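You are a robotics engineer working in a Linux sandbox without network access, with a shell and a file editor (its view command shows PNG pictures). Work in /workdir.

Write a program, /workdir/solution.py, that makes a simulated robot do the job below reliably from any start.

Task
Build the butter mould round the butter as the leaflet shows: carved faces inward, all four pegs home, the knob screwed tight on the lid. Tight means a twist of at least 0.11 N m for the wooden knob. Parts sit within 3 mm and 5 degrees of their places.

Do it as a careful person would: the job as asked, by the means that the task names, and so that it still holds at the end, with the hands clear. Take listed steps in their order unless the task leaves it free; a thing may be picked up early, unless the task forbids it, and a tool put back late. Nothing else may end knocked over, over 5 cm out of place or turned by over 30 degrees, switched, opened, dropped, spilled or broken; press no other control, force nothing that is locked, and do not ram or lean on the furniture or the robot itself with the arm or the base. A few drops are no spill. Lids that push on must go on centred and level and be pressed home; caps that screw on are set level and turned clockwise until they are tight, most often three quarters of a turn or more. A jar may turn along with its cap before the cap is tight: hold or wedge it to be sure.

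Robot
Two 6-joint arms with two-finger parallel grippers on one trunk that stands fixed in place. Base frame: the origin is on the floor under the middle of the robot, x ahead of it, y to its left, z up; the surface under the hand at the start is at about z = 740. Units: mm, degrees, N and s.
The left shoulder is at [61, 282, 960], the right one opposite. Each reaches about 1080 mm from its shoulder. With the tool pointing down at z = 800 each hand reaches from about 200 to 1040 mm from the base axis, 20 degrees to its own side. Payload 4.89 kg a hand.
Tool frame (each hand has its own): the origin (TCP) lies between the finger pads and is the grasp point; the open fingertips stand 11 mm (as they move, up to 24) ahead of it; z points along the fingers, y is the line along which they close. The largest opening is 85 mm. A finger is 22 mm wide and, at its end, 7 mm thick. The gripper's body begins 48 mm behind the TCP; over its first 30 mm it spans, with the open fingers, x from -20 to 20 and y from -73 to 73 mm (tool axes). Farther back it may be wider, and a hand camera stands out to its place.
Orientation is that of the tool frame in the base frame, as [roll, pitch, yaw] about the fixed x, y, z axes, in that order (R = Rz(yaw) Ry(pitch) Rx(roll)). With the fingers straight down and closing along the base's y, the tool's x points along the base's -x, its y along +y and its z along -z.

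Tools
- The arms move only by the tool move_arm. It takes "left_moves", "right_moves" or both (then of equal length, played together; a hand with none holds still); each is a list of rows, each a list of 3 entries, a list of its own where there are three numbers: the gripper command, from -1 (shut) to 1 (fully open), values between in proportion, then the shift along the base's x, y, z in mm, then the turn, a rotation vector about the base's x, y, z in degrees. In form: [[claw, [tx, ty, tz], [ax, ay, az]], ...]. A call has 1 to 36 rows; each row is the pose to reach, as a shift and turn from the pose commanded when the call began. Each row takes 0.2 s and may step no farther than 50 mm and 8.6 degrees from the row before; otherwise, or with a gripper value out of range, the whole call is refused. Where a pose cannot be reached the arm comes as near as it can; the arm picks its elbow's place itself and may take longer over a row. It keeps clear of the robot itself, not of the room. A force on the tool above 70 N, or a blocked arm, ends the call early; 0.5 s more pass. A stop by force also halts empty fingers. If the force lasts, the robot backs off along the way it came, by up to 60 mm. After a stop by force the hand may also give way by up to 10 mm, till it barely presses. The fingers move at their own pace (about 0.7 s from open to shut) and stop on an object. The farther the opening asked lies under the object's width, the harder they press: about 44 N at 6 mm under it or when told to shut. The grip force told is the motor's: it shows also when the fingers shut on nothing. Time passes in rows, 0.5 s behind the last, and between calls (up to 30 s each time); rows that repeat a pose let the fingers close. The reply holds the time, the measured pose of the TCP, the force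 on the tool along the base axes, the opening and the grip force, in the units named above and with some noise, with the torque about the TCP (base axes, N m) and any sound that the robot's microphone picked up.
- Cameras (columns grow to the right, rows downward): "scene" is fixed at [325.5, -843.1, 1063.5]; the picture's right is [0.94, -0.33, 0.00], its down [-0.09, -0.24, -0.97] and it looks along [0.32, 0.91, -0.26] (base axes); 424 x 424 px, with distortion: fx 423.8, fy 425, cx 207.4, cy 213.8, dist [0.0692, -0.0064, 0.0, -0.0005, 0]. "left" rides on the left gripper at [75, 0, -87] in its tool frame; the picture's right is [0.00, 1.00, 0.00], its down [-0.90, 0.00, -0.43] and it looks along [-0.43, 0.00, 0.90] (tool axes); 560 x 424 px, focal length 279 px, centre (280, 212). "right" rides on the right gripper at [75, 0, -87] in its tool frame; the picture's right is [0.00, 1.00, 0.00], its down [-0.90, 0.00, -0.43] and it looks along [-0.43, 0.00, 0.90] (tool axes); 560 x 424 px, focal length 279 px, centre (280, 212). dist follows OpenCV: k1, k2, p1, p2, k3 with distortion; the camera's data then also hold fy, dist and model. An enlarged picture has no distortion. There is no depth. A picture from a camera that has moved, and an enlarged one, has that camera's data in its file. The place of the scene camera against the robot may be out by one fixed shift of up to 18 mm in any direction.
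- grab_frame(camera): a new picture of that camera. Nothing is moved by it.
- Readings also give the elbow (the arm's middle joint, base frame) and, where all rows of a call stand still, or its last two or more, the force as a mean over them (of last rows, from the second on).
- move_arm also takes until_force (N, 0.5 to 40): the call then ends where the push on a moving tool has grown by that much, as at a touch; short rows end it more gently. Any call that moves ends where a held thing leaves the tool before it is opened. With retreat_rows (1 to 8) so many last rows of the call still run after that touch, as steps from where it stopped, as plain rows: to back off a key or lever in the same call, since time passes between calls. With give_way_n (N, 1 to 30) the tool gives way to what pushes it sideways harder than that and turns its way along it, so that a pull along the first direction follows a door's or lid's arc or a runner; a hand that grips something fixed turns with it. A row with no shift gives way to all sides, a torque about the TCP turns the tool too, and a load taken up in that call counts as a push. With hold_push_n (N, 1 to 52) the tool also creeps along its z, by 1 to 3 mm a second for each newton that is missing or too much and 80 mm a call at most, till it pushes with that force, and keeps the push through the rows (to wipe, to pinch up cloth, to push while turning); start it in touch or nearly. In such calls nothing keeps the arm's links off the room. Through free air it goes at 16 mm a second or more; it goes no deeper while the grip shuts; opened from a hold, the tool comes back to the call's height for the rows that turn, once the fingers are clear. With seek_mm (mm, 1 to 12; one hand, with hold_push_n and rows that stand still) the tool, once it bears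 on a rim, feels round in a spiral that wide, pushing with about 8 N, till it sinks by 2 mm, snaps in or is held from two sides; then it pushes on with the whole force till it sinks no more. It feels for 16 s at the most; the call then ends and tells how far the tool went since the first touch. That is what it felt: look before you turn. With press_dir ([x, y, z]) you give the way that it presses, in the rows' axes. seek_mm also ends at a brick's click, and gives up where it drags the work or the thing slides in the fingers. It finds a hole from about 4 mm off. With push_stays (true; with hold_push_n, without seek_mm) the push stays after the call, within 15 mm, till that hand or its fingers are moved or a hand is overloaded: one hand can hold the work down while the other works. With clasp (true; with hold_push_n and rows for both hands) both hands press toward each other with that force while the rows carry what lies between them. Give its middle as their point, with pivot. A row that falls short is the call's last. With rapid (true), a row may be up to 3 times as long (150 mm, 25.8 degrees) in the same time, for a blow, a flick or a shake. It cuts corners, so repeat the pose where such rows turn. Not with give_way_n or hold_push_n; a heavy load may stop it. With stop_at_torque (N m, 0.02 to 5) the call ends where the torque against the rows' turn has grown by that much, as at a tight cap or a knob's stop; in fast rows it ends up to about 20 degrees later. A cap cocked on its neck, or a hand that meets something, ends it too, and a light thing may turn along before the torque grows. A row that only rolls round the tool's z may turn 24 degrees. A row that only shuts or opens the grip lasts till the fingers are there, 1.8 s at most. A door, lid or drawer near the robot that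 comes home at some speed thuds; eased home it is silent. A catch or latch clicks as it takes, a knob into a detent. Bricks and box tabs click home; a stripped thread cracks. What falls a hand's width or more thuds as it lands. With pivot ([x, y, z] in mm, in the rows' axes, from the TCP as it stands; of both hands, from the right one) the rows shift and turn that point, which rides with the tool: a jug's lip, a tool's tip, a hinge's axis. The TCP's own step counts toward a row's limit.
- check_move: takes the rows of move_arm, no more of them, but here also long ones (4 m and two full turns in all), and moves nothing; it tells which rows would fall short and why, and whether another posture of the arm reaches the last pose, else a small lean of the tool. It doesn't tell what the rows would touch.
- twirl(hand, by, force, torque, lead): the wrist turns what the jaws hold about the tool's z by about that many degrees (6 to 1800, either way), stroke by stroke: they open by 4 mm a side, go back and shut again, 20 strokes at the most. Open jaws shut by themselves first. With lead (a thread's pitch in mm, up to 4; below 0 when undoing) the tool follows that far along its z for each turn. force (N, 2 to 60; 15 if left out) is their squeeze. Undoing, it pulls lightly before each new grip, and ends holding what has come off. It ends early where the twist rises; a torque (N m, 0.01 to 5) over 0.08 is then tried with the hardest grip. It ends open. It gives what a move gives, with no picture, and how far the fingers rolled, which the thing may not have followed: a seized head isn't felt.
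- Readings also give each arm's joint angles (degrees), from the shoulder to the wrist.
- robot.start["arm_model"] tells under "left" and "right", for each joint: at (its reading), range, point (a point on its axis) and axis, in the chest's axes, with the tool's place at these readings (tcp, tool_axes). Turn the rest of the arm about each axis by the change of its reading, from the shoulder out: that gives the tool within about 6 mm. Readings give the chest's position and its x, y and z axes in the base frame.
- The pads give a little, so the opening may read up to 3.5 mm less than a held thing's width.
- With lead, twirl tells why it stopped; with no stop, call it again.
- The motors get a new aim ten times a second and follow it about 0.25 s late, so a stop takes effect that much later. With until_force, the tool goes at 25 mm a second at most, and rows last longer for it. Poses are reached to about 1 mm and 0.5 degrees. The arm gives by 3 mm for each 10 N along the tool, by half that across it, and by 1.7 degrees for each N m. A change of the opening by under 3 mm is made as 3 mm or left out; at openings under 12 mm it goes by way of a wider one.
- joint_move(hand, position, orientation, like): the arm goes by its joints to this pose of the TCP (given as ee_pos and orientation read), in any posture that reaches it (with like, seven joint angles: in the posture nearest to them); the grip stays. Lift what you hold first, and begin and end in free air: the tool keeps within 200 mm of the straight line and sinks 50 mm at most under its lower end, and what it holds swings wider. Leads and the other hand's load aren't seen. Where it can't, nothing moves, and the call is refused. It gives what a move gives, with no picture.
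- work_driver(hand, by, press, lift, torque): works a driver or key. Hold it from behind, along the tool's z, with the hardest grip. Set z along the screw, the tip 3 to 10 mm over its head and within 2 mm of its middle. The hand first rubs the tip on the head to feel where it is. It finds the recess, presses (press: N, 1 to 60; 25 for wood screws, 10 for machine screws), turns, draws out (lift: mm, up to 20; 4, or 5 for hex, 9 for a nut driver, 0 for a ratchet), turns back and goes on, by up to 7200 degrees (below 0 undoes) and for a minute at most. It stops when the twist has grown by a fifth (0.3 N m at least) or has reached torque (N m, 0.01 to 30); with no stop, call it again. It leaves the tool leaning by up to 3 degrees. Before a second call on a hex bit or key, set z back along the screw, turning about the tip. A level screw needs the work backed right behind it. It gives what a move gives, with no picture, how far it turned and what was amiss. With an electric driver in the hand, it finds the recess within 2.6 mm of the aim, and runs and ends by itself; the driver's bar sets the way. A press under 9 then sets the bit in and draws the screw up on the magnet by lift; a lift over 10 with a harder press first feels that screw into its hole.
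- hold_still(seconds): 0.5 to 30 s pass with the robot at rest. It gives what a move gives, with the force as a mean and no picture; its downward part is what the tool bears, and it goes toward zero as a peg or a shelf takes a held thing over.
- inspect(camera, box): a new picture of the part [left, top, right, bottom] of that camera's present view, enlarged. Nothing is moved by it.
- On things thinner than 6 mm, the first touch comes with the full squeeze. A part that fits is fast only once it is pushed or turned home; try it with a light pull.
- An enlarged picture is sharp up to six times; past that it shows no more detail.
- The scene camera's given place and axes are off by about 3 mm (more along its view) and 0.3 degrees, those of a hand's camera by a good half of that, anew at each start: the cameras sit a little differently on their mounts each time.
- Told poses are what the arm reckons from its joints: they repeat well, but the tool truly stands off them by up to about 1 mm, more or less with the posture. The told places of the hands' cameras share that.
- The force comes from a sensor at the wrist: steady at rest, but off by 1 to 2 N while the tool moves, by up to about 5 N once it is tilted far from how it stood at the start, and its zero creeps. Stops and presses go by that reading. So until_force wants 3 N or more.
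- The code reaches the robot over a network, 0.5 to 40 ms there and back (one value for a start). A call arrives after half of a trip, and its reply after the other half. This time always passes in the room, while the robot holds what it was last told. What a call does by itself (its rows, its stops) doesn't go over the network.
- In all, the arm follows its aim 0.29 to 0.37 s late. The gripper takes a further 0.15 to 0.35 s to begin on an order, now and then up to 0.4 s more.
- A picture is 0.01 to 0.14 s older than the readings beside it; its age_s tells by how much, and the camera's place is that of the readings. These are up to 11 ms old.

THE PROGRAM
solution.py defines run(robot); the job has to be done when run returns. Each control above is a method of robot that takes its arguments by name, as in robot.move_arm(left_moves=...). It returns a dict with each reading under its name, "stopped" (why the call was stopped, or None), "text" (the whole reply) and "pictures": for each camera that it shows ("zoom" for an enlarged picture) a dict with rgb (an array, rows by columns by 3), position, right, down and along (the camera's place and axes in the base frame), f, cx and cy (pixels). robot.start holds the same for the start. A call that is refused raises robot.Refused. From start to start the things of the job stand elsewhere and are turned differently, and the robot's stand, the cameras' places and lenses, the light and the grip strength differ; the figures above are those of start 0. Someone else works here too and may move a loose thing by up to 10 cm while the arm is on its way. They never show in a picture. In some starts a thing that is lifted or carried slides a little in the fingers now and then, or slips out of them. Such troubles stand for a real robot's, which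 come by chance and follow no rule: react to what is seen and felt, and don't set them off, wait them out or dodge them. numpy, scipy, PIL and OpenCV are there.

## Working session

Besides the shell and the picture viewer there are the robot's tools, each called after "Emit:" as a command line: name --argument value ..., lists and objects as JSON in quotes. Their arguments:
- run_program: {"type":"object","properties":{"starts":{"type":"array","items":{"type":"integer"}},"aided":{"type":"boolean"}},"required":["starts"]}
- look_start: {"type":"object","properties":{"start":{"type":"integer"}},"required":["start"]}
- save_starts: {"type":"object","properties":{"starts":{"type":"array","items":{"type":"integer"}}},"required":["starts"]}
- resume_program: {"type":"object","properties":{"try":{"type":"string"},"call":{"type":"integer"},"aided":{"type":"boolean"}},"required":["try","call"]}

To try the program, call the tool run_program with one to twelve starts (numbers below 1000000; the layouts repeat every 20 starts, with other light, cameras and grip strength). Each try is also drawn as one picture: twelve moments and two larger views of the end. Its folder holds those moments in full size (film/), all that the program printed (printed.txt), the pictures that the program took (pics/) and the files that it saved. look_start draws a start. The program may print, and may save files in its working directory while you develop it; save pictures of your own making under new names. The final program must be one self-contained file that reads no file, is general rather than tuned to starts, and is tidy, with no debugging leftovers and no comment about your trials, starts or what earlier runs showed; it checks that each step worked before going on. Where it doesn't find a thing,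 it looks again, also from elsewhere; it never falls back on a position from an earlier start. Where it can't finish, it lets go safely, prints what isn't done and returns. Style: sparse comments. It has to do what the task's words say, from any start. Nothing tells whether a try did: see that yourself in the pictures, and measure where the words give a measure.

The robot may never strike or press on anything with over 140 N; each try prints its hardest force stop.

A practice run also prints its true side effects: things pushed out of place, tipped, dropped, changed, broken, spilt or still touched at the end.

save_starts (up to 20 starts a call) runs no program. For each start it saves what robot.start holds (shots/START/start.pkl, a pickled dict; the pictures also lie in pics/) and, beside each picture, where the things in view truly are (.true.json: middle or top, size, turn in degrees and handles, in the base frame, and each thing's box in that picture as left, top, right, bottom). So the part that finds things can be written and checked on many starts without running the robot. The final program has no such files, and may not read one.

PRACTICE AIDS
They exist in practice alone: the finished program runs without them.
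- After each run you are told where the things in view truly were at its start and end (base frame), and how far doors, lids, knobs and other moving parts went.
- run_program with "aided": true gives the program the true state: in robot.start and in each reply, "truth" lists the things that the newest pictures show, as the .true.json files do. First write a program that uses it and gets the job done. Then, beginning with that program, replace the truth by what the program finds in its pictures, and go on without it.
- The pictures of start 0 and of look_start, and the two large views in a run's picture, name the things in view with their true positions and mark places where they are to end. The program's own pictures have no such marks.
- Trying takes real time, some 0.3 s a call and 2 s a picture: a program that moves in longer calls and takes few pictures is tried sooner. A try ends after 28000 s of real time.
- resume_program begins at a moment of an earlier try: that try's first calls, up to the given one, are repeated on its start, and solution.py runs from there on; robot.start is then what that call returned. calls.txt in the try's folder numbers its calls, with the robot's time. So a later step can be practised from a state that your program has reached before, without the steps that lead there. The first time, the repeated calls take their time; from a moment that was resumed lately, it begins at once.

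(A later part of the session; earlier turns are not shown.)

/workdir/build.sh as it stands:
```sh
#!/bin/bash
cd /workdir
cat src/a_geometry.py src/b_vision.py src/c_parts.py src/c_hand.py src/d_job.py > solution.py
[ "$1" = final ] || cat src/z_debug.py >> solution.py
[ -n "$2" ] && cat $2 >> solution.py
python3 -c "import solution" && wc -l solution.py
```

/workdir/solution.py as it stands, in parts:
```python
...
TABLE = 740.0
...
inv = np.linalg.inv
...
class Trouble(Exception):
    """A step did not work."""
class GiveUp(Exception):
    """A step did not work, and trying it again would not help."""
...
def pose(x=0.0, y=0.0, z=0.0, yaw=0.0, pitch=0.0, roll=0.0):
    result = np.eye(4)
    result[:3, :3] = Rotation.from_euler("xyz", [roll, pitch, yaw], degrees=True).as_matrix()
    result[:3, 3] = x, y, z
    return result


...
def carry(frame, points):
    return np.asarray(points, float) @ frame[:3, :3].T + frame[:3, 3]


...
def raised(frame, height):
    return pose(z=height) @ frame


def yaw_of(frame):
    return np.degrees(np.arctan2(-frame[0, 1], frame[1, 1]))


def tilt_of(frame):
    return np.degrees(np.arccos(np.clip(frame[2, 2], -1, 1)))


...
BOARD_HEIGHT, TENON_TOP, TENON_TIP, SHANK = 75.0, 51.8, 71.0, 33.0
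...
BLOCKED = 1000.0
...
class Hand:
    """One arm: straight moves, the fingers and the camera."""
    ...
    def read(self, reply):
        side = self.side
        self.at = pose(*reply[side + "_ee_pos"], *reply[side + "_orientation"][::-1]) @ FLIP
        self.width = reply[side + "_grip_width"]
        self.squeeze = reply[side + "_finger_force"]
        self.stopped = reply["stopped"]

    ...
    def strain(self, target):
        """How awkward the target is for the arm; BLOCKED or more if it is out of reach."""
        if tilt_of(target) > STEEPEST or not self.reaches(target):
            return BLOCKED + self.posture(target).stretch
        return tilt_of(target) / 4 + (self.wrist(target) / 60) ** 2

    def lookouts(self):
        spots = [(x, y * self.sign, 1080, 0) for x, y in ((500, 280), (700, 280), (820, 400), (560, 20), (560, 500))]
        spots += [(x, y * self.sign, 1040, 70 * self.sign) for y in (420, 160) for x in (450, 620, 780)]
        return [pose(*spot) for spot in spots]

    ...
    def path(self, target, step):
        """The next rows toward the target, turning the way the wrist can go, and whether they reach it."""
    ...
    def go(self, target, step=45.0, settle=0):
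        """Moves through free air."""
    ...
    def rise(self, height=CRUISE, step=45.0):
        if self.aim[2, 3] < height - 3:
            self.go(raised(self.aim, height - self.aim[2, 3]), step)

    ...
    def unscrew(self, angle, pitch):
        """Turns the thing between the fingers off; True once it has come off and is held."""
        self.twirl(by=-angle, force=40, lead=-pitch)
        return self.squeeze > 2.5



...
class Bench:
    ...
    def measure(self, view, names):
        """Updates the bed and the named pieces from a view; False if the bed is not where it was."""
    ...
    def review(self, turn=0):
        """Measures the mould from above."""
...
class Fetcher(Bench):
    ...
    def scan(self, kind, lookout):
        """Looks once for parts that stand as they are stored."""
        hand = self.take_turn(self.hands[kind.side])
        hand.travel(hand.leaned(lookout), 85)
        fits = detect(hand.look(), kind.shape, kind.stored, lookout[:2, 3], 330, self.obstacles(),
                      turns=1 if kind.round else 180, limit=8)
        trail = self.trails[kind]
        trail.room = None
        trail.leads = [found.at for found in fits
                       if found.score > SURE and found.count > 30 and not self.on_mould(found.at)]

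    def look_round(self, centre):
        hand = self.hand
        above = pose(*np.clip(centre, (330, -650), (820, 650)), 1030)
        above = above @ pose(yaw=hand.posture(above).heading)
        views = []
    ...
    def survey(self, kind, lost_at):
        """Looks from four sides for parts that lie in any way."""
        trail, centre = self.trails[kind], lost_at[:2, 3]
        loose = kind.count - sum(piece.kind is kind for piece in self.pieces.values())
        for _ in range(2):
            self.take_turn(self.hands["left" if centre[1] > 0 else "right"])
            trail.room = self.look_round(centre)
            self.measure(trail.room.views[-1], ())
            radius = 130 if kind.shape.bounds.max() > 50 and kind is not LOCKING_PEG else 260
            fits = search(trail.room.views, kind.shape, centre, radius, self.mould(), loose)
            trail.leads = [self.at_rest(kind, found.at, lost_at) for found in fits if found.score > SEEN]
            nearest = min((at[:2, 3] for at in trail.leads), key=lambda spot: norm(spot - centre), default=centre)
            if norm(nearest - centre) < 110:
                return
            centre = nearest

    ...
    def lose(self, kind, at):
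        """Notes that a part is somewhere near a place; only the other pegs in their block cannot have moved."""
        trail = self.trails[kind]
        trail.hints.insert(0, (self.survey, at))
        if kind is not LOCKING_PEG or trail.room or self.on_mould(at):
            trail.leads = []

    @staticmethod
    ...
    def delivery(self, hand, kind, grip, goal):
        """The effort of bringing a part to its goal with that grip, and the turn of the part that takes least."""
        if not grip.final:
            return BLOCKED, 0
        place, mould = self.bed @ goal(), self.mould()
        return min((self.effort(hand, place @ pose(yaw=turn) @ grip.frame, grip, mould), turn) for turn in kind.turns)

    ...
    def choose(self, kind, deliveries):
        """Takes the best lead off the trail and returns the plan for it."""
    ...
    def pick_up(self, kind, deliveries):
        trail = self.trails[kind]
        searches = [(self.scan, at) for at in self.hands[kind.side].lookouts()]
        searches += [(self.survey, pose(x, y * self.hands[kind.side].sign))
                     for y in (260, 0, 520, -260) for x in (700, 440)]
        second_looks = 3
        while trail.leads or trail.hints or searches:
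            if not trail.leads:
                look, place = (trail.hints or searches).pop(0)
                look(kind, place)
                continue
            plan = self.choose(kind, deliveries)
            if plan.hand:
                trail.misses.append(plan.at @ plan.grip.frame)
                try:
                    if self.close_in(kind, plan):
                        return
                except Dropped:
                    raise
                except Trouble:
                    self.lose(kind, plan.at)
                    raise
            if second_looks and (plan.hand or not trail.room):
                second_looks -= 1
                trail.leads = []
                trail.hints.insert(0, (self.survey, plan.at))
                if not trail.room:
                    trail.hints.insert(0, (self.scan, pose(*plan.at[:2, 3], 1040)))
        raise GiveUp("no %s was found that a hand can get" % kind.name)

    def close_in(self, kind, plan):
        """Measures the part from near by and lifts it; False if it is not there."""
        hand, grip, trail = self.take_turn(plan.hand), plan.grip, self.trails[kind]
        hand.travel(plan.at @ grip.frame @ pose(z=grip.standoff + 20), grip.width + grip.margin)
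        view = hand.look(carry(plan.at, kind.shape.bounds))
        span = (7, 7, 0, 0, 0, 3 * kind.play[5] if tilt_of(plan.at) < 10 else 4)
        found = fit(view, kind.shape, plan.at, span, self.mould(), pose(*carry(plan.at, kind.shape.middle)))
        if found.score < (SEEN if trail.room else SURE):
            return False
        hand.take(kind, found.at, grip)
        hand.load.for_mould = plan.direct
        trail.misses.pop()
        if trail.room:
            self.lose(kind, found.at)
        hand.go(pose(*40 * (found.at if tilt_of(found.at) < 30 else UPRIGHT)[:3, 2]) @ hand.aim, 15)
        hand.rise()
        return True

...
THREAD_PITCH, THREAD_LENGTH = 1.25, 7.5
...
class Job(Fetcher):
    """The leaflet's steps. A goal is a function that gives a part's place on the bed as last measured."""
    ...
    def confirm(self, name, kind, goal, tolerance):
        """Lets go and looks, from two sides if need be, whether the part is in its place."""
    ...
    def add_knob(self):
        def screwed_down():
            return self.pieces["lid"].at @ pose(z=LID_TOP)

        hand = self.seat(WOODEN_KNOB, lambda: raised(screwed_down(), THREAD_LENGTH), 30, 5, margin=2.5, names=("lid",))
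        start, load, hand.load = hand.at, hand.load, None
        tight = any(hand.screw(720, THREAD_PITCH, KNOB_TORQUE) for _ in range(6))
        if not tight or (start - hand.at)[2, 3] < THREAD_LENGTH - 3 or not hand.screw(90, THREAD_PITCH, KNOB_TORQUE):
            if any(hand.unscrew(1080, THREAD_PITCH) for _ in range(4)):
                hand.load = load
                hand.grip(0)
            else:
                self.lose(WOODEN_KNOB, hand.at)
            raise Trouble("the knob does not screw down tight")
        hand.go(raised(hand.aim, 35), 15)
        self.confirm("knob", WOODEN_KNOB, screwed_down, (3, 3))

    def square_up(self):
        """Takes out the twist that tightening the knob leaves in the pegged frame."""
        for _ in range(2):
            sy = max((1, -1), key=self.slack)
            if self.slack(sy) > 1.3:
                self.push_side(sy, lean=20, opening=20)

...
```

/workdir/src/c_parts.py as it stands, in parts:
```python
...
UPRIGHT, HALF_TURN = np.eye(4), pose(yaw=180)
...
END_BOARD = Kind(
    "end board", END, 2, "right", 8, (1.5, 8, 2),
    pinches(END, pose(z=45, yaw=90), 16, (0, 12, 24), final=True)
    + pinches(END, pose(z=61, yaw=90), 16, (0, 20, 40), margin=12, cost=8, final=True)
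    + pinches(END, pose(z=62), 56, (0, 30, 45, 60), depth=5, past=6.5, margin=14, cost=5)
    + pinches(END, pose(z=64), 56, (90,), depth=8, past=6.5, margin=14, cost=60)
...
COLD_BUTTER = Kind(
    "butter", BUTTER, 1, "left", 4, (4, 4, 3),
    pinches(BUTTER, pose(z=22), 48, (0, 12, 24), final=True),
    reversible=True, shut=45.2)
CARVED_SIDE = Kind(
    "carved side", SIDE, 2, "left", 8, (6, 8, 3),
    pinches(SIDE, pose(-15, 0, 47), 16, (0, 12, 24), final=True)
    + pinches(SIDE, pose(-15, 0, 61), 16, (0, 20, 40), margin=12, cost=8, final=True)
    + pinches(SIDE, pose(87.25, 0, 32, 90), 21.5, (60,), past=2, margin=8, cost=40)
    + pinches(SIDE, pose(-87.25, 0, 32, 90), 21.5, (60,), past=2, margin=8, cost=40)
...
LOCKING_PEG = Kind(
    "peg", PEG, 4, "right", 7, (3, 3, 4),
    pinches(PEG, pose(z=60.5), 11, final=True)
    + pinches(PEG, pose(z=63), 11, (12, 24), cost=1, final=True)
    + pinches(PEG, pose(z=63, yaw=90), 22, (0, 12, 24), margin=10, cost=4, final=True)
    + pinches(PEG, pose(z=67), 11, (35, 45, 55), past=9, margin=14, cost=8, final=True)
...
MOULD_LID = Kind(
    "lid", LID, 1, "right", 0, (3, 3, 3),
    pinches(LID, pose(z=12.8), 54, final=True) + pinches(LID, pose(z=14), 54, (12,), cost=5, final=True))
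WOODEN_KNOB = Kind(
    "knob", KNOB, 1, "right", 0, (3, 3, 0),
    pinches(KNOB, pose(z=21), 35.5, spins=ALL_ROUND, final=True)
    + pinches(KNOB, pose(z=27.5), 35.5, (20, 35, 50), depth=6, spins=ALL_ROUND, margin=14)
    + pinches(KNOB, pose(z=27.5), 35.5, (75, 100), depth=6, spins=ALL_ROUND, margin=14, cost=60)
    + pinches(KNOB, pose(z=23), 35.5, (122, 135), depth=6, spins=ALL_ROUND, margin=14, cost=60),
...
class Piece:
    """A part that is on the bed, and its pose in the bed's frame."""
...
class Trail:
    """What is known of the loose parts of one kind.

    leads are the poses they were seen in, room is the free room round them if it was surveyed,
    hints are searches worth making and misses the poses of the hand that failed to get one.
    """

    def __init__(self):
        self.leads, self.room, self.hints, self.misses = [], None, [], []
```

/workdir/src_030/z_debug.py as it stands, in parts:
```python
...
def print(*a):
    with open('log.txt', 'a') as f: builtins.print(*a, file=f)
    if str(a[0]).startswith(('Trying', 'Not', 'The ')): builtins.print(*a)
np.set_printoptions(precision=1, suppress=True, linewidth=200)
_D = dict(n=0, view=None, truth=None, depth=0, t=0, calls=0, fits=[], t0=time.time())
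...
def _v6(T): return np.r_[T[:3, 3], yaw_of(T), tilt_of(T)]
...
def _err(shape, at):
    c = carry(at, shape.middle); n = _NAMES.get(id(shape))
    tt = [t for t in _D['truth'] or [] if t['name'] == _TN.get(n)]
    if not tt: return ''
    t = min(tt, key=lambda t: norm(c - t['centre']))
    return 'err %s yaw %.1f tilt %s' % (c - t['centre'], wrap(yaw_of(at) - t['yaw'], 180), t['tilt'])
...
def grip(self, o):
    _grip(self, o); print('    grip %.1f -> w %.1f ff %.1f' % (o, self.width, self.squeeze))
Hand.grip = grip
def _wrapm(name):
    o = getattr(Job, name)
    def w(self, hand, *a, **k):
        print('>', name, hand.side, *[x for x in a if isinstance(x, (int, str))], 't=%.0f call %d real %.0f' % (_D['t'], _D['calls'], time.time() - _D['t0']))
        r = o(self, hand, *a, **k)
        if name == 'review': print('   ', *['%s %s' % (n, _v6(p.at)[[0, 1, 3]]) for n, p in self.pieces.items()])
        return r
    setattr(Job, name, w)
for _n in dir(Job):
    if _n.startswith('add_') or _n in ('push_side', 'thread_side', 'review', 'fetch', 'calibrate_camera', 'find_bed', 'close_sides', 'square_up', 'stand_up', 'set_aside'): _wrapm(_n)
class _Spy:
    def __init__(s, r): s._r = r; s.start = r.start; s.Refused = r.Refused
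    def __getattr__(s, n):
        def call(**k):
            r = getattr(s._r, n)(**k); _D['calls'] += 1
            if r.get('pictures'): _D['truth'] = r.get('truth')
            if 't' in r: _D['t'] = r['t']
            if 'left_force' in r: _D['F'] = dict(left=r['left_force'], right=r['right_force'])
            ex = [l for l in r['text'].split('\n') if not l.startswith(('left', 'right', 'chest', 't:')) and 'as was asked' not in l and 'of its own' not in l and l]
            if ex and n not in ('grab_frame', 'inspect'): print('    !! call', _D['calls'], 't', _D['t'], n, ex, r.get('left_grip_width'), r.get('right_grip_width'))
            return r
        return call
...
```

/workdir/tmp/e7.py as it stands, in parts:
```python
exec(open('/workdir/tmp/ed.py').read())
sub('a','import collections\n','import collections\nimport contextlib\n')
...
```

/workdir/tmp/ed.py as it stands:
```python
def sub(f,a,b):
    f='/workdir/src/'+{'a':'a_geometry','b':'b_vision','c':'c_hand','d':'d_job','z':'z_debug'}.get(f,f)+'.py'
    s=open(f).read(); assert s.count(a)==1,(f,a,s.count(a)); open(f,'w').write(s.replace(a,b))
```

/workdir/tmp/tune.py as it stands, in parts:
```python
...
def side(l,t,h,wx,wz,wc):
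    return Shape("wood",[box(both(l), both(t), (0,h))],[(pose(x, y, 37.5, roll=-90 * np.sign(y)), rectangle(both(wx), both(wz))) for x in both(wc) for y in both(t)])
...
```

```bash
cd /workdir; cat > tmp/e8.py <<'E'
exec(open('/workdir/tmp/ed.py').read())
sub('d','''            self.measure(trail.room.views[-1], ())
            radius = 130 if kind.shape.bounds.max() > 50 and kind is not LOCKING_PEG else 260
''','''            radius = 260 if kind in (LOCKING_PEG, WOODEN_KNOB) else 130
''')
sub('d','''        trail.hints.insert(0, (self.survey, at))
        if kind''','''        trail.haunts.insert(0, at)
        if kind''')
sub('d','''        trail = self.trails[kind]
        searches = [(self.scan, at) for at in self.hands[kind.side].lookouts()]
        searches += [(self.survey, pose(x, y * self.hands[kind.side].sign))
                     for y in (260, 0, 520, -260) for x in (700, 440)]
        second_looks = 3
        while trail.leads or trail.hints or searches:
            if not trail.leads:
                look, place = (trail.hints or searches).pop(0)
''','''        """Follows the leads, then looks where parts were lost, where they are stored, and at last everywhere."""
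        trail, home = self.trails[kind], self.hands[kind.side]
        searches = [(self.survey, at) for at in trail.haunts] + [(self.scan, at) for at in home.lookouts()]
        searches += [(self.survey, pose(x, y * home.sign)) for y in (260, 0, 520, -260) for x in (700, 440)]
        second_looks = 3
        while trail.leads or searches:
            if not trail.leads:
                look, place = searches.pop(0)
''')
sub('d','''                trail.hints.insert(0, (self.survey, plan.at))
                if not trail.room:
                    trail.hints.insert(0, (self.scan, pose(*plan.at[:2, 3], 1040)))
''','''                searches.insert(0, (self.survey, plan.at))
                if not trail.room:
                    searches.insert(0, (self.scan, pose(*plan.at[:2, 3], 1040)))
''')
sub('d','''            self.lose(kind, found.at)
        hand.go''','''            trail.leads = []
        hand.go''')
sub('d','''            if any(hand.unscrew(1080, THREAD_PITCH) for _ in range(4)):
                hand.load = load
                hand.grip(0)
            else:
                self.lose(WOODEN_KNOB, hand.at)
            raise Trouble("the knob does not screw down tight")
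        hand.go(raised(hand.aim, 35), 15)
        self.confirm("knob", WOODEN_KNOB, screwed_down, (3, 3))
''','''            if not any(hand.unscrew(1080, THREAD_PITCH) for _ in range(4)):
                raise GiveUp("the knob is jammed on its stud")
            hand.load = load
            raise Trouble("the knob does not screw down tight")
        self.pieces["knob"] = Piece(WOODEN_KNOB, screwed_down())
''')
sub('d','''        """Takes out the twist that tightening the knob leaves in the pegged frame."""
''','''        """Takes out the twist that tightening the knob leaves in the pegged frame."""
        self.hand.rise()
        self.review()
''')
s=open('/workdir/src/c_parts.py').read()
s=s.replace("hints are searches worth making and misses","haunts are places where one was lost and misses").replace("self.hints","self.haunts")
open('/workdir/src/c_parts.py','w').write(s)
s=open('/workdir/src/z_debug.py').read()
a=s.index('def _wrapm'); b=s.index('class _Spy')
s=s[:a]+'''def _wrapm(name):
    o = getattr(Job, name)
    def w(self, *a, **k):
        print('>', name, self.hand.side, *[x for x in a if isinstance(x, (int, str))], 't=%.0f call %d real %.0f' % (_D['t'], _D['calls'], time.time() - _D['t0']))
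        r = o(self, *a, **k)
        if name == 'review': print('   ', *['%s %s' % (n, _v6(p.at)[[0, 1, 3]]) for n, p in self.pieces.items()])
        if name == 'survey': print('    leads', *['%s %s' % (_v6(at), _err(a[0].shape, at)) for at in self.trails[a[0]].leads])
        if name == 'choose': print('    plan %.0f' % r.cost, r.hand and r.hand.side, _v6(r.at), 'direct', r.direct, *(['grip', a[0].grips.index(r.grip), 'w', r.grip.width, 'lean %.0f' % tilt_of(r.grip.frame), 'tilt %.0f' % tilt_of(r.at @ r.grip.frame)] if r.hand else []))
        return r
    setattr(Job, name, w)
for _n in dir(Job):
    if _n.startswith('add_') or _n in ('push_side', 'thread_side', 'review', 'choose', 'survey', 'calibrate_camera', 'find_bed', 'close_sides', 'square_up', 'set_aside', 'leave'): _wrapm(_n)
_search = search
def search(views, shape, *a):
    fs = _search(views, shape, *a); print('    search', *['%.2f' % f.score for f in fs]); return fs
_put = Hand.put_down
def put_down(self, at):
    print('    put down at', _v6(at), 'hand', _v6(at @ inv(self.load.seat))); _put(self, at)
Hand.put_down = put_down
'''+s[b:]
s=s.replace("('Trying', 'Not', 'The ')","('Trying', 'Not', 'The ', 'Stopped')")
open('/workdir/src/z_debug.py','w').write(s)
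E
python3 tmp/e8.py; ./build.sh final
cat > tmp/plan0.py <<'E'
import sys,pickle,json,glob,time,types
sys.path.insert(0,'/workdir')
from solution import *
np.set_printoptions(precision=1,suppress=True,linewidth=200)
TN={'end board':END_BOARD,'cold butter':COLD_BUTTER,'carved side':CARVED_SIDE,'locking peg':LOCKING_PEG,'mould lid':MOULD_LID,'wooden knob':WOODEN_KNOB}
def things(s):
    seen={}
    for f in glob.glob(f'/workdir/shots/{s}/pics/*.true.json'):
        for t in json.load(open(f))['things']: seen[(t['name'],tuple(t['centre']))]=t
    return list(seen.values())
def mkjob(s):
    r=types.SimpleNamespace(start=pickle.load(open(f'/workdir/shots/{s}/start.pkl','rb')))
    job=Job(r); T=things(s)
    b=[t for t in T if t['name']=='marble bed'][0]; job.bed=pose(*b['centre'][:2],TABLE,b['yaw'])
    return job,T
if __name__=='__main__':
  for s in range(20):
    job,T=mkjob(s); o=[]; t0=time.time()
    def step(name,kind,place,final=None):
        tr=job.trails[kind]
        if not tr.leads: tr.leads=[pose(*t['centre'][:2],kind.stored[2,3],t['yaw']) for t in T if TN.get(t['name']) is kind]
        dl={(h,g):job.delivery(h,kind,g,lambda:place)[0] for h in job.hands.values() for g in kind.grips}
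        job.take_turn=lambda h:h
        for tw in ((UPRIGHT,HALF_TURN) if kind is CARVED_SIDE else (UPRIGHT,)):
            keep=list(tr.leads); job.carved_way=lambda at:at@tw
            p=job.choose(kind,dl)
            if tw is UPRIGHT and kind is CARVED_SIDE: tr.leads=keep
            if not p.hand: o.append(name+':NONE')
            elif p.hand.side!=kind.side or tilt_of(p.grip.frame)>1 or p.grip.cost: o.append('%s:%s w%d l%.0f c%.0f'%(name,p.hand.side[0],p.grip.width,tilt_of(p.grip.frame),p.cost))
        job.pieces[name]=Piece(kind,place if final is None else final)
    for sx in (1,-1): step('end %+d'%sx,END_BOARD,pose(68*sx,0,22))
    step('butter',COLD_BUTTER,pose(z=32.5))
    for sy in (1,-1):
        step('side %+d'%sy,CARVED_SIDE,pose(0,83*sy,22,0 if sy>0 else 180),pose(0,36*sy,22,0 if sy>0 else 180))
        for lean,y in ((13,65),(20,43)):
            f=job.bed@pose(0,sy*(y+19),24,roll=-sy*lean)@pose(z=22)
            c=[min(h.strain(f@pose(yaw=w)) for w in (90,-90)) for h in job.hands.values()]
            if min(c)>=BLOCKED: o.append('push%d/%d:NONE %s'%(sy,lean,np.array(c)))
    for sx,sy in sorted(itertools.product((1,-1),repeat=2),key=lambda g:-carry(job.bed,(68*g[0],150*g[1],0))[0]):
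        step('peg %+d %+d'%(sx,sy),LOCKING_PEG,pose(68*sx,50.5*sy,22+TENON_TOP-SHANK))
    step('lid',MOULD_LID,pose(z=87.5)); step('knob',WOODEN_KNOB,pose(z=117.3))
    print(s,job.bed[:2,3],'%.0f'%yaw_of(job.bed),'%.1fs'%(time.time()-t0),' | '.join(o))
E
python3 tmp/plan0.py
```

```text
1704 solution.py
0 [653.  62.] 68 1.2s 
1 [517.  21.] -31 1.3s 
2 [726.  20.] 172 1.1s peg -1 -1:r w11 l12 c9
3 [602. -17.] 11 1.4s 
4 [553.   5.] -29 1.2s 
5 [707. 112.] -12 1.3s end +1:r w16 l12 c8 | peg +1 +1:r w11 l24 c15
6 [580.  10.] -26 1.4s 
7 [528. -32.] -174 1.5s 
8 [481.   9.] -37 1.4s 
9 [434.  10.] 44 1.4s 
10 [544. -91.] -168 1.6s 
11 [656. -71.] 90 1.5s 
12 [634. -87.] -128 1.5s 
13 [ 502. -104.] 145 1.5s 
14 [546.   4.] -13 1.5s 
15 [461. -42.] -75 1.5s 
16 [504.  26.] -13 1.5s 
17 [609.   7.] 164 1.4s 
18 [474.  -6.] 94 1.4s 
19 [596.   3.] 126 1.3s peg +1 +1:r w22 l0 c4
```

```bash
cd /workdir; ./build.sh
```

```text
1799 solution.py
```

Emit:
run_program --starts '[4,5,12,17]' --aided true

```text
start 4: the program ran to its end; ended at 2043 s after 764 calls; force stops 0; side effects: none; picture: runs/033_start4/film.png
truly, at the start (base frame, mm): marble bed middle [553.0, 5.0, 756.0], turned -29.0 degrees; end board middle [442.0, -236.0, 785.0], turned 0.0 degrees; carved side middle [598.0, 272.0, 785.0], turned -110.0 degrees; end board middle [498.0, -236.0, 785.0], turned 0.0 degrees; carved side middle [651.0, 254.0, 785.0], turned -110.0 degrees; locking peg middle [706.0, -183.0, 785.0], turned -88.0 degrees; locking peg middle [707.0, -231.0, 785.0], turned -88.0 degrees; locking peg middle [708.0, -279.0, 785.0], turned -88.0 degrees; locking peg middle [710.0, -327.0, 785.0], turned -88.0 degrees; cold butter middle [409.0, 250.0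, 771.0], turned -78.0 degrees; mould lid middle [551.0, -387.0, 757.0], turned -11.0 degrees; wooden knob middle [757.0, -484.0, 759.0], turned 177.0 degrees; short draining stand middle [470.0, -236.0, 750.0], turned -90.0 degrees; peg block middle [708.0, -255.0, 760.0], turned -88.0 degrees; long draining stand middle [625.0, 263.0, 750.0], turned -110.0 degrees; blue dish middle [409.0, 250.0, 746.0], turned -78.0 degrees
truly, at the end (base frame, mm): marble bed middle [553.0, 5.0, 756.0], turned -29.0 degrees; end board middle [492.0, 39.0, 800.0], turned -29.0 degrees; carved side middle [534.0, -26.0, 800.0], turned 151.0 degrees; end board middle [611.0, -28.0, 800.0], turned -29.0 degrees; carved side middle [570.0, 38.0, 800.0], turned -29.0 degrees; locking peg middle [586.0, -71.0, 820.0], turned 151.0 degrees; locking peg middle [467.0, -5.0, 820.0], turned -29.0 degrees; locking peg middle [635.0, 17.0, 820.0], turned -29.0 degrees; locking peg middle [516.0, 83.0, 820.0], turned -29.0 degrees; cold butter middle [554.0, 6.0, 800.0], turned -29.0 degrees; mould lid middle [551.0, 8.0, 844.0], turned -29.0 degrees; wooden knob middle [551.0, 8.0, 869.0], turned 164.0 degrees; blue dish middle [409.0, 250.0, 746.0], turned -78.0 degrees; short draining stand middle [470.0, -236.0, 750.0], turned -90.0 degrees
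Trying again: the peg slipped out of the fingers
Trying again: the knob slipped out of the fingers
Trying again: the knob does not screw down tight
Trying again: the right arm was stopped: stopped in row 3 (right hand): the held thing left the tool; the commanded pose is now the measured one
Trying again: the knob does not go into its place
Trying again: the knob does not go into its place
Trying again: the knob does not go into its place
Trying again: the knob does not go into its place
Stopped: the knob does not screw down tight
Not in place: lid, knob

start 5: the program ran to its end; ended at 807 s after 381 calls; force stops 0; side effects: none; picture: runs/033_start5/film.png
truly, at the start (base frame, mm): marble bed middle [707.0, 112.0, 756.0], turned -12.0 degrees; end board middle [532.0, -132.0, 785.0], turned -12.0 degrees; carved side middle [728.0, 417.0, 785.0], turned -86.0 degrees; end board middle [587.0, -143.0, 785.0], turned -12.0 degrees; carved side middle [784.0, 421.0, 785.0], turned -86.0 degrees; locking peg middle [788.0, -85.0, 785.0], turned -96.0 degrees; locking peg middle [782.0, -133.0, 785.0], turned -96.0 degrees; locking peg middle [777.0, -180.0, 785.0], turned -96.0 degrees; locking peg middle [772.0, -228.0, 785.0], turned -96.0 degrees; cold butter middle [628.0, 381.0, 771.0], turned -88.0 degrees; mould lid middle [681.0, -313.0, 757.0], turned 0.0 degrees; wooden knob middle [553.0, -255.0, 759.0], turned -122.0 degrees; short draining stand middle [559.0, -137.0, 750.0], turned -102.0 degrees; peg block middle [780.0, -156.0, 760.0], turned -96.0 degrees; long draining stand middle [756.0, 419.0, 750.0], turned -86.0 degrees; blue dish middle [628.0, 381.0, 746.0], turned -88.0 degrees
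truly, at the end (base frame, mm): marble bed middle [707.0, 112.0, 756.0], turned -12.0 degrees; end board middle [774.0, 98.0, 800.0], turned -12.0 degrees; carved side middle [716.0, 147.0, 800.0], turned -12.0 degrees; end board middle [641.0, 126.0, 800.0], turned -12.0 degrees; carved side middle [700.0, 77.0, 800.0], turned 168.0 degrees; locking peg middle [631.0, 77.0, 819.0], turned 168.0 degrees; locking peg middle [652.0, 176.0, 819.0], turned 168.0 degrees; locking peg middle [785.0, 148.0, 819.0], turned 167.0 degrees; locking peg middle [763.0, 48.0, 819.0], turned 168.0 degrees; cold butter middle [708.0, 112.0, 800.0], turned 168.0 degrees; mould lid middle [708.0, 112.0, 844.0], turned -12.0 degrees; wooden knob middle [708.0, 112.0, 869.0], turned -104.0 degrees; blue dish middle [628.0, 381.0, 746.0], turned -88.0 degrees
The mould is built.

start 12: the program ran to its end; ended at 820 s after 382 calls; force stops 0; side effects: none; picture: runs/033_start12/film.png
truly, at the start (base frame, mm): marble bed middle [634.0, -87.0, 756.0], turned -128.0 degrees; end board middle [588.0, -374.0, 785.0], turned 23.0 degrees; carved side middle [704.0, 229.0, 785.0], turned -111.0 degrees; end board middle [639.0, -352.0, 785.0], turned 23.0 degrees; carved side middle [757.0, 209.0, 785.0], turned -111.0 degrees; locking peg middle [735.0, -291.0, 785.0], turned -94.0 degrees; locking peg middle [732.0, -339.0, 785.0], turned -94.0 degrees; locking peg middle [729.0, -387.0, 785.0], turned -94.0 degrees; locking peg middle [726.0, -435.0, 785.0], turned -94.0 degrees; cold butter middle [544.0, 157.0, 771.0], turned -89.0 degrees; mould lid middle [834.0, -438.0, 757.0], turned -58.0 degrees; wooden knob middle [539.0, -489.0, 759.0],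 turned -165.0 degrees; short draining stand middle [614.0, -363.0, 750.0], turned -67.0 degrees; peg block middle [731.0, -363.0, 760.0], turned -94.0 degrees; blue dish middle [544.0, 157.0, 746.0], turned -89.0 degrees; long draining stand middle [730.0, 219.0, 750.0], turned -111.0 degrees
truly, at the end (base frame, mm): marble bed middle [634.0, -87.0, 756.0], turned -128.0 degrees; end board middle [675.0, -33.0, 800.0], turned 51.0 degrees; carved side middle [606.0, -64.0, 800.0], turned 52.0 degrees; end board middle [592.0, -141.0, 800.0], turned 51.0 degrees; carved side middle [662.0, -110.0, 800.0], turned -128.0 degrees; locking peg middle [715.0, -65.0, 819.0], turned -129.0 degrees; locking peg middle [631.0, -172.0, 819.0], turned 51.0 degrees; locking peg middle [552.0, -109.0, 819.0], turned 51.0 degrees; cold butter middle [635.0, -88.0, 800.0], turned 52.0 degrees; mould lid middle [634.0, -87.0, 844.0], turned 52.0 degrees; wooden knob middle [634.0, -87.0, 869.0], turned -113.0 degrees; short draining stand middle [614.0, -363.0, 750.0], turned -67.0 degrees
The mould is built.

start 17: the program ran to its end; ended at 1074 s after 569 calls; force stops 0; side effects: none; picture: runs/033_start17/film.png
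truly, at the start (base frame, mm): marble bed middle [609.0, 7.0, 756.0], turned 164.0 degrees; end board middle [593.0, -277.0, 785.0], turned 17.0 degrees; carved side middle [676.0, 321.0, 785.0], turned -115.0 degrees; end board middle [647.0, -260.0, 785.0], turned 17.0 degrees; carved side middle [726.0, 298.0, 785.0], turned -115.0 degrees; locking peg middle [720.0, -183.0, 785.0], turned -90.0 degrees; locking peg middle [720.0, -231.0, 785.0], turned -90.0 degrees; locking peg middle [720.0, -279.0, 785.0], turned -90.0 degrees; locking peg middle [720.0, -327.0, 785.0], turned -90.0 degrees; cold butter middle [496.0, 274.0, 771.0], turned -72.0 degrees; mould lid middle [771.0, -441.0, 757.0], turned 25.0 degrees; wooden knob middle [441.0, -262.0, 759.0], turned -156.0 degrees; long draining stand middle [701.0, 309.0, 750.0], turned -115.0 degrees; blue dish middle [496.0, 274.0, 746.0], turned -72.0 degrees; short draining stand middle [620.0, -269.0, 750.0], turned -73.0 degrees; peg block middle [720.0, -255.0, 760.0], turned -90.0 degrees
truly, at the end (base frame, mm): marble bed middle [609.0, 7.0, 756.0], turned 164.0 degrees; end board middle [674.0, -12.0, 800.0], turned -16.0 degrees; carved side middle [599.0, -29.0, 800.0], turned 164.0 degrees; end board middle [543.0, 26.0, 800.0], turned 164.0 degrees; carved side middle [619.0, 42.0, 800.0], turned -16.0 degrees; locking peg middle [557.0, 74.0, 819.0], turned 164.0 degrees; locking peg middle [529.0, -23.0, 819.0], turned 164.0 degrees; locking peg middle [688.0, 36.0, 819.0], turned -16.0 degrees; locking peg middle [660.0, -61.0, 819.0], turned -16.0 degrees; cold butter middle [607.0, 7.0, 800.0], turned -16.0 degrees; mould lid middle [608.0, 7.0, 844.0], turned -16.0 degrees; wooden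 knob middle [389.0, -508.0, 757.0], turned -117.0 degrees; blue dish middle [496.0, 274.0, 746.0], turned -72.0 degrees
Trying again: the end board slipped out of the fingers
Trying again: the knob slipped out of the fingers
Trying again: the right arm cannot reach its place
Trying again: the right hand met something on its way down
Trying again: the right hand met something on its way down
Trying again: the right hand met something on its way down
Trying again: the right arm cannot reach its place
Trying again: the left hand met something on its way down
Stopped: the right arm cannot reach its place
Not in place: knob
```

```bash
cd /workdir; L=runs/033_start4/log.txt; n=$(grep -n "peg slipped" $L | head -1 | cut -d: -f1); sed -n "$((n-8)),$((n+3))p" $L | cut -c1-190; echo ...; grep -n -E "^> (survey|set_aside|add_)|plan|leads|search|Trying|put down" $L | cut -c1-200 | tail -60
```

```text
> add_peg right 1 1 t=424 call 265 real 1287
> choose right t=424 call 265 real 1287
    plan 3 right [ 707.2 -230.2  747.    93.8    0. ] direct True grip 0 w 11 lean 0 tilt 0
  view 47 t=432 call 269 right at [ 707.1 -230.5  873.7   93.8    0.4] w 27.2 ff 0.0 f 946
    fit PEG    0.75/69 d [-0.6 -0.8  0.   0.   0.  -2. ] err [-0.4  0.   0.5] yaw -0.2 tilt 0
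    feel short 0.1  off [0.6 0.3 0.1] F [-0.9, -0.3, 0.1] call 271
    grip 0.0 -> w 11.2 ff 26.0
    !! call 273 t 437.5 move_arm ['stopped in row 3 (right hand): the held thing left the tool; the commanded pose is now the measured one'] 85.1 0.0
Trying again: the peg slipped out of the fingers
> add_peg right 1 1 t=438 call 274 real 1316
> survey right t=438 call 274 real 1316
  view 48 t=447 call 278 right at [ 751.8 -176.9 1030.1 -129.4    0.1] w 85.1 ff 0.1 f 279
...
381:> survey right t=552 call 340 real 1619
386:    search 0.82
387:    leads [ 756.1 -483.5  740.   -80.9    0. ] err [-0.9  0.5  0. ] yaw -76.9 tilt 0
389:    plan 0 right [ 756.1 -483.5  740.   -80.9    0. ] direct True grip 2 w 35.5 lean 0 tilt 0
407:Trying again: the knob does not screw down tight
408:> add_knob right t=986 call 376 real 3253
426:Trying again: the right arm was stopped: stopped in row 3 (right hand): the held thing left the tool; the commanded pose is now the measured one
427:> add_knob right t=1223 call 393 real 4177
428:> survey right t=1223 call 393 real 4178
433:    search
434:    leads
457:> survey right t=1283 call 425 real 4337
462:    search
463:    leads
464:> survey right t=1297 call 433 real 4383
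469:    search
470:    leads
471:> survey right t=1322 call 442 real 4444
476:    search 0.87
481:    search 0.83
482:    leads [553.    1.5 850.  171.9   0. ] err [ 1.   0.5 -1. ] yaw 37.9 tilt 0
484:    plan 0 right [553.    1.5 850.  171.9   0. ] direct True grip 7 w 35.5 lean 0 tilt 0
531:Trying again: the knob does not go into its place
532:> add_knob right t=1447 call 506 real 4858
533:> set_aside right t=1447 call 506 real 4858
534:    put down at [ 341.7 -109.3  740.   180.     0. ] hand [ 341.9 -109.2  784.3   30.     0. ]
540:    plan 0 right [ 341.7 -109.3  740.   180.     0. ] direct True grip 7 w 35.5 lean 0 tilt 0
543:> survey right t=1486 call 517 real 4977
548:    search 0.90
549:    leads [ 342.  -109.1  763.6   68.     0. ] err [-1.  -0.1  0.6] yaw -74.0 tilt 0
551:    plan 5 right [ 342.  -109.1  763.6   68.     0. ] direct True grip 10 w 35.5 lean 0 tilt 0
598:Trying again: the knob does not go into its place
599:> add_knob right t=1574 call 571 real 5222
600:> set_aside right t=1574 call 571 real 5222
601:    put down at [301.7   5.7 740.  105.    0. ] hand [302.1   6.1 784.5  45.    0. ]
608:    plan 0 right [301.7   5.7 740.  105.    0. ] direct True grip 10 w 35.5 lean 0 tilt 0
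611:> survey right t=1616 call 582 real 5377
616:    search 0.89
617:    leads [303.8   7.5 762.8   9.6   0. ] err [ 0.8  0.5 -0.2] yaw 10.6 tilt 0
619:    plan 5 right [303.8   7.5 762.8   9.6   0. ] direct True grip 1 w 35.5 lean 0 tilt 0
666:Trying again: the knob does not go into its place
667:> add_knob right t=1714 call 639 real 5648
668:> set_aside right t=1714 call 639 real 5648
669:    put down at [401.7 100.7 740.   15.    0. ] hand [401.9 100.9 784.   45.    0. ]
675:    plan 0 right [401.7 100.7 740.   15.    0. ] direct True grip 1 w 35.5 lean 0 tilt 0
678:> survey right t=1756 call 650 real 5810
683:    search 0.89
684:    leads [ 403.3  102.1  762.9 -145.7    0. ] err [ 0.3  1.1 -0.1] yaw 30.3 tilt 0
686:    plan 6 right [ 403.3  102.1  762.9 -145.7    0. ] direct True grip 6 w 35.5 lean 0 tilt 0
739:Trying again: the knob does not go into its place
740:> add_knob right t=1855 call 709 real 6124
741:> set_aside right t=1855 call 709 real 6125
742:    put down at [ 301.7  170.7  740.  -120.     0. ] hand [301.9 171.  784.   60.    0. ]
749:    plan 0 right [ 301.7  170.7  740.  -120.     0. ] direct True grip 6 w 35.5 lean 0 tilt 0
752:> survey right t=1897 call 720 real 6266
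757:    search 0.88
758:    leads [302.8 172.2 762.6  52.5   0. ] err [ 0.8  1.2 -0.4] yaw 21.5 tilt 0
760:    plan 5 right [302.8 172.2 762.6  52.5   0. ] direct True grip 0 w 35.5 lean 0 tilt 0
784:> set_aside right t=2032 call 757 real 6763
785:    put down at [ 341.7 -109.3  740.    30.     0. ] hand [ 342.  -109.2  784.6   30.     0. ]
```

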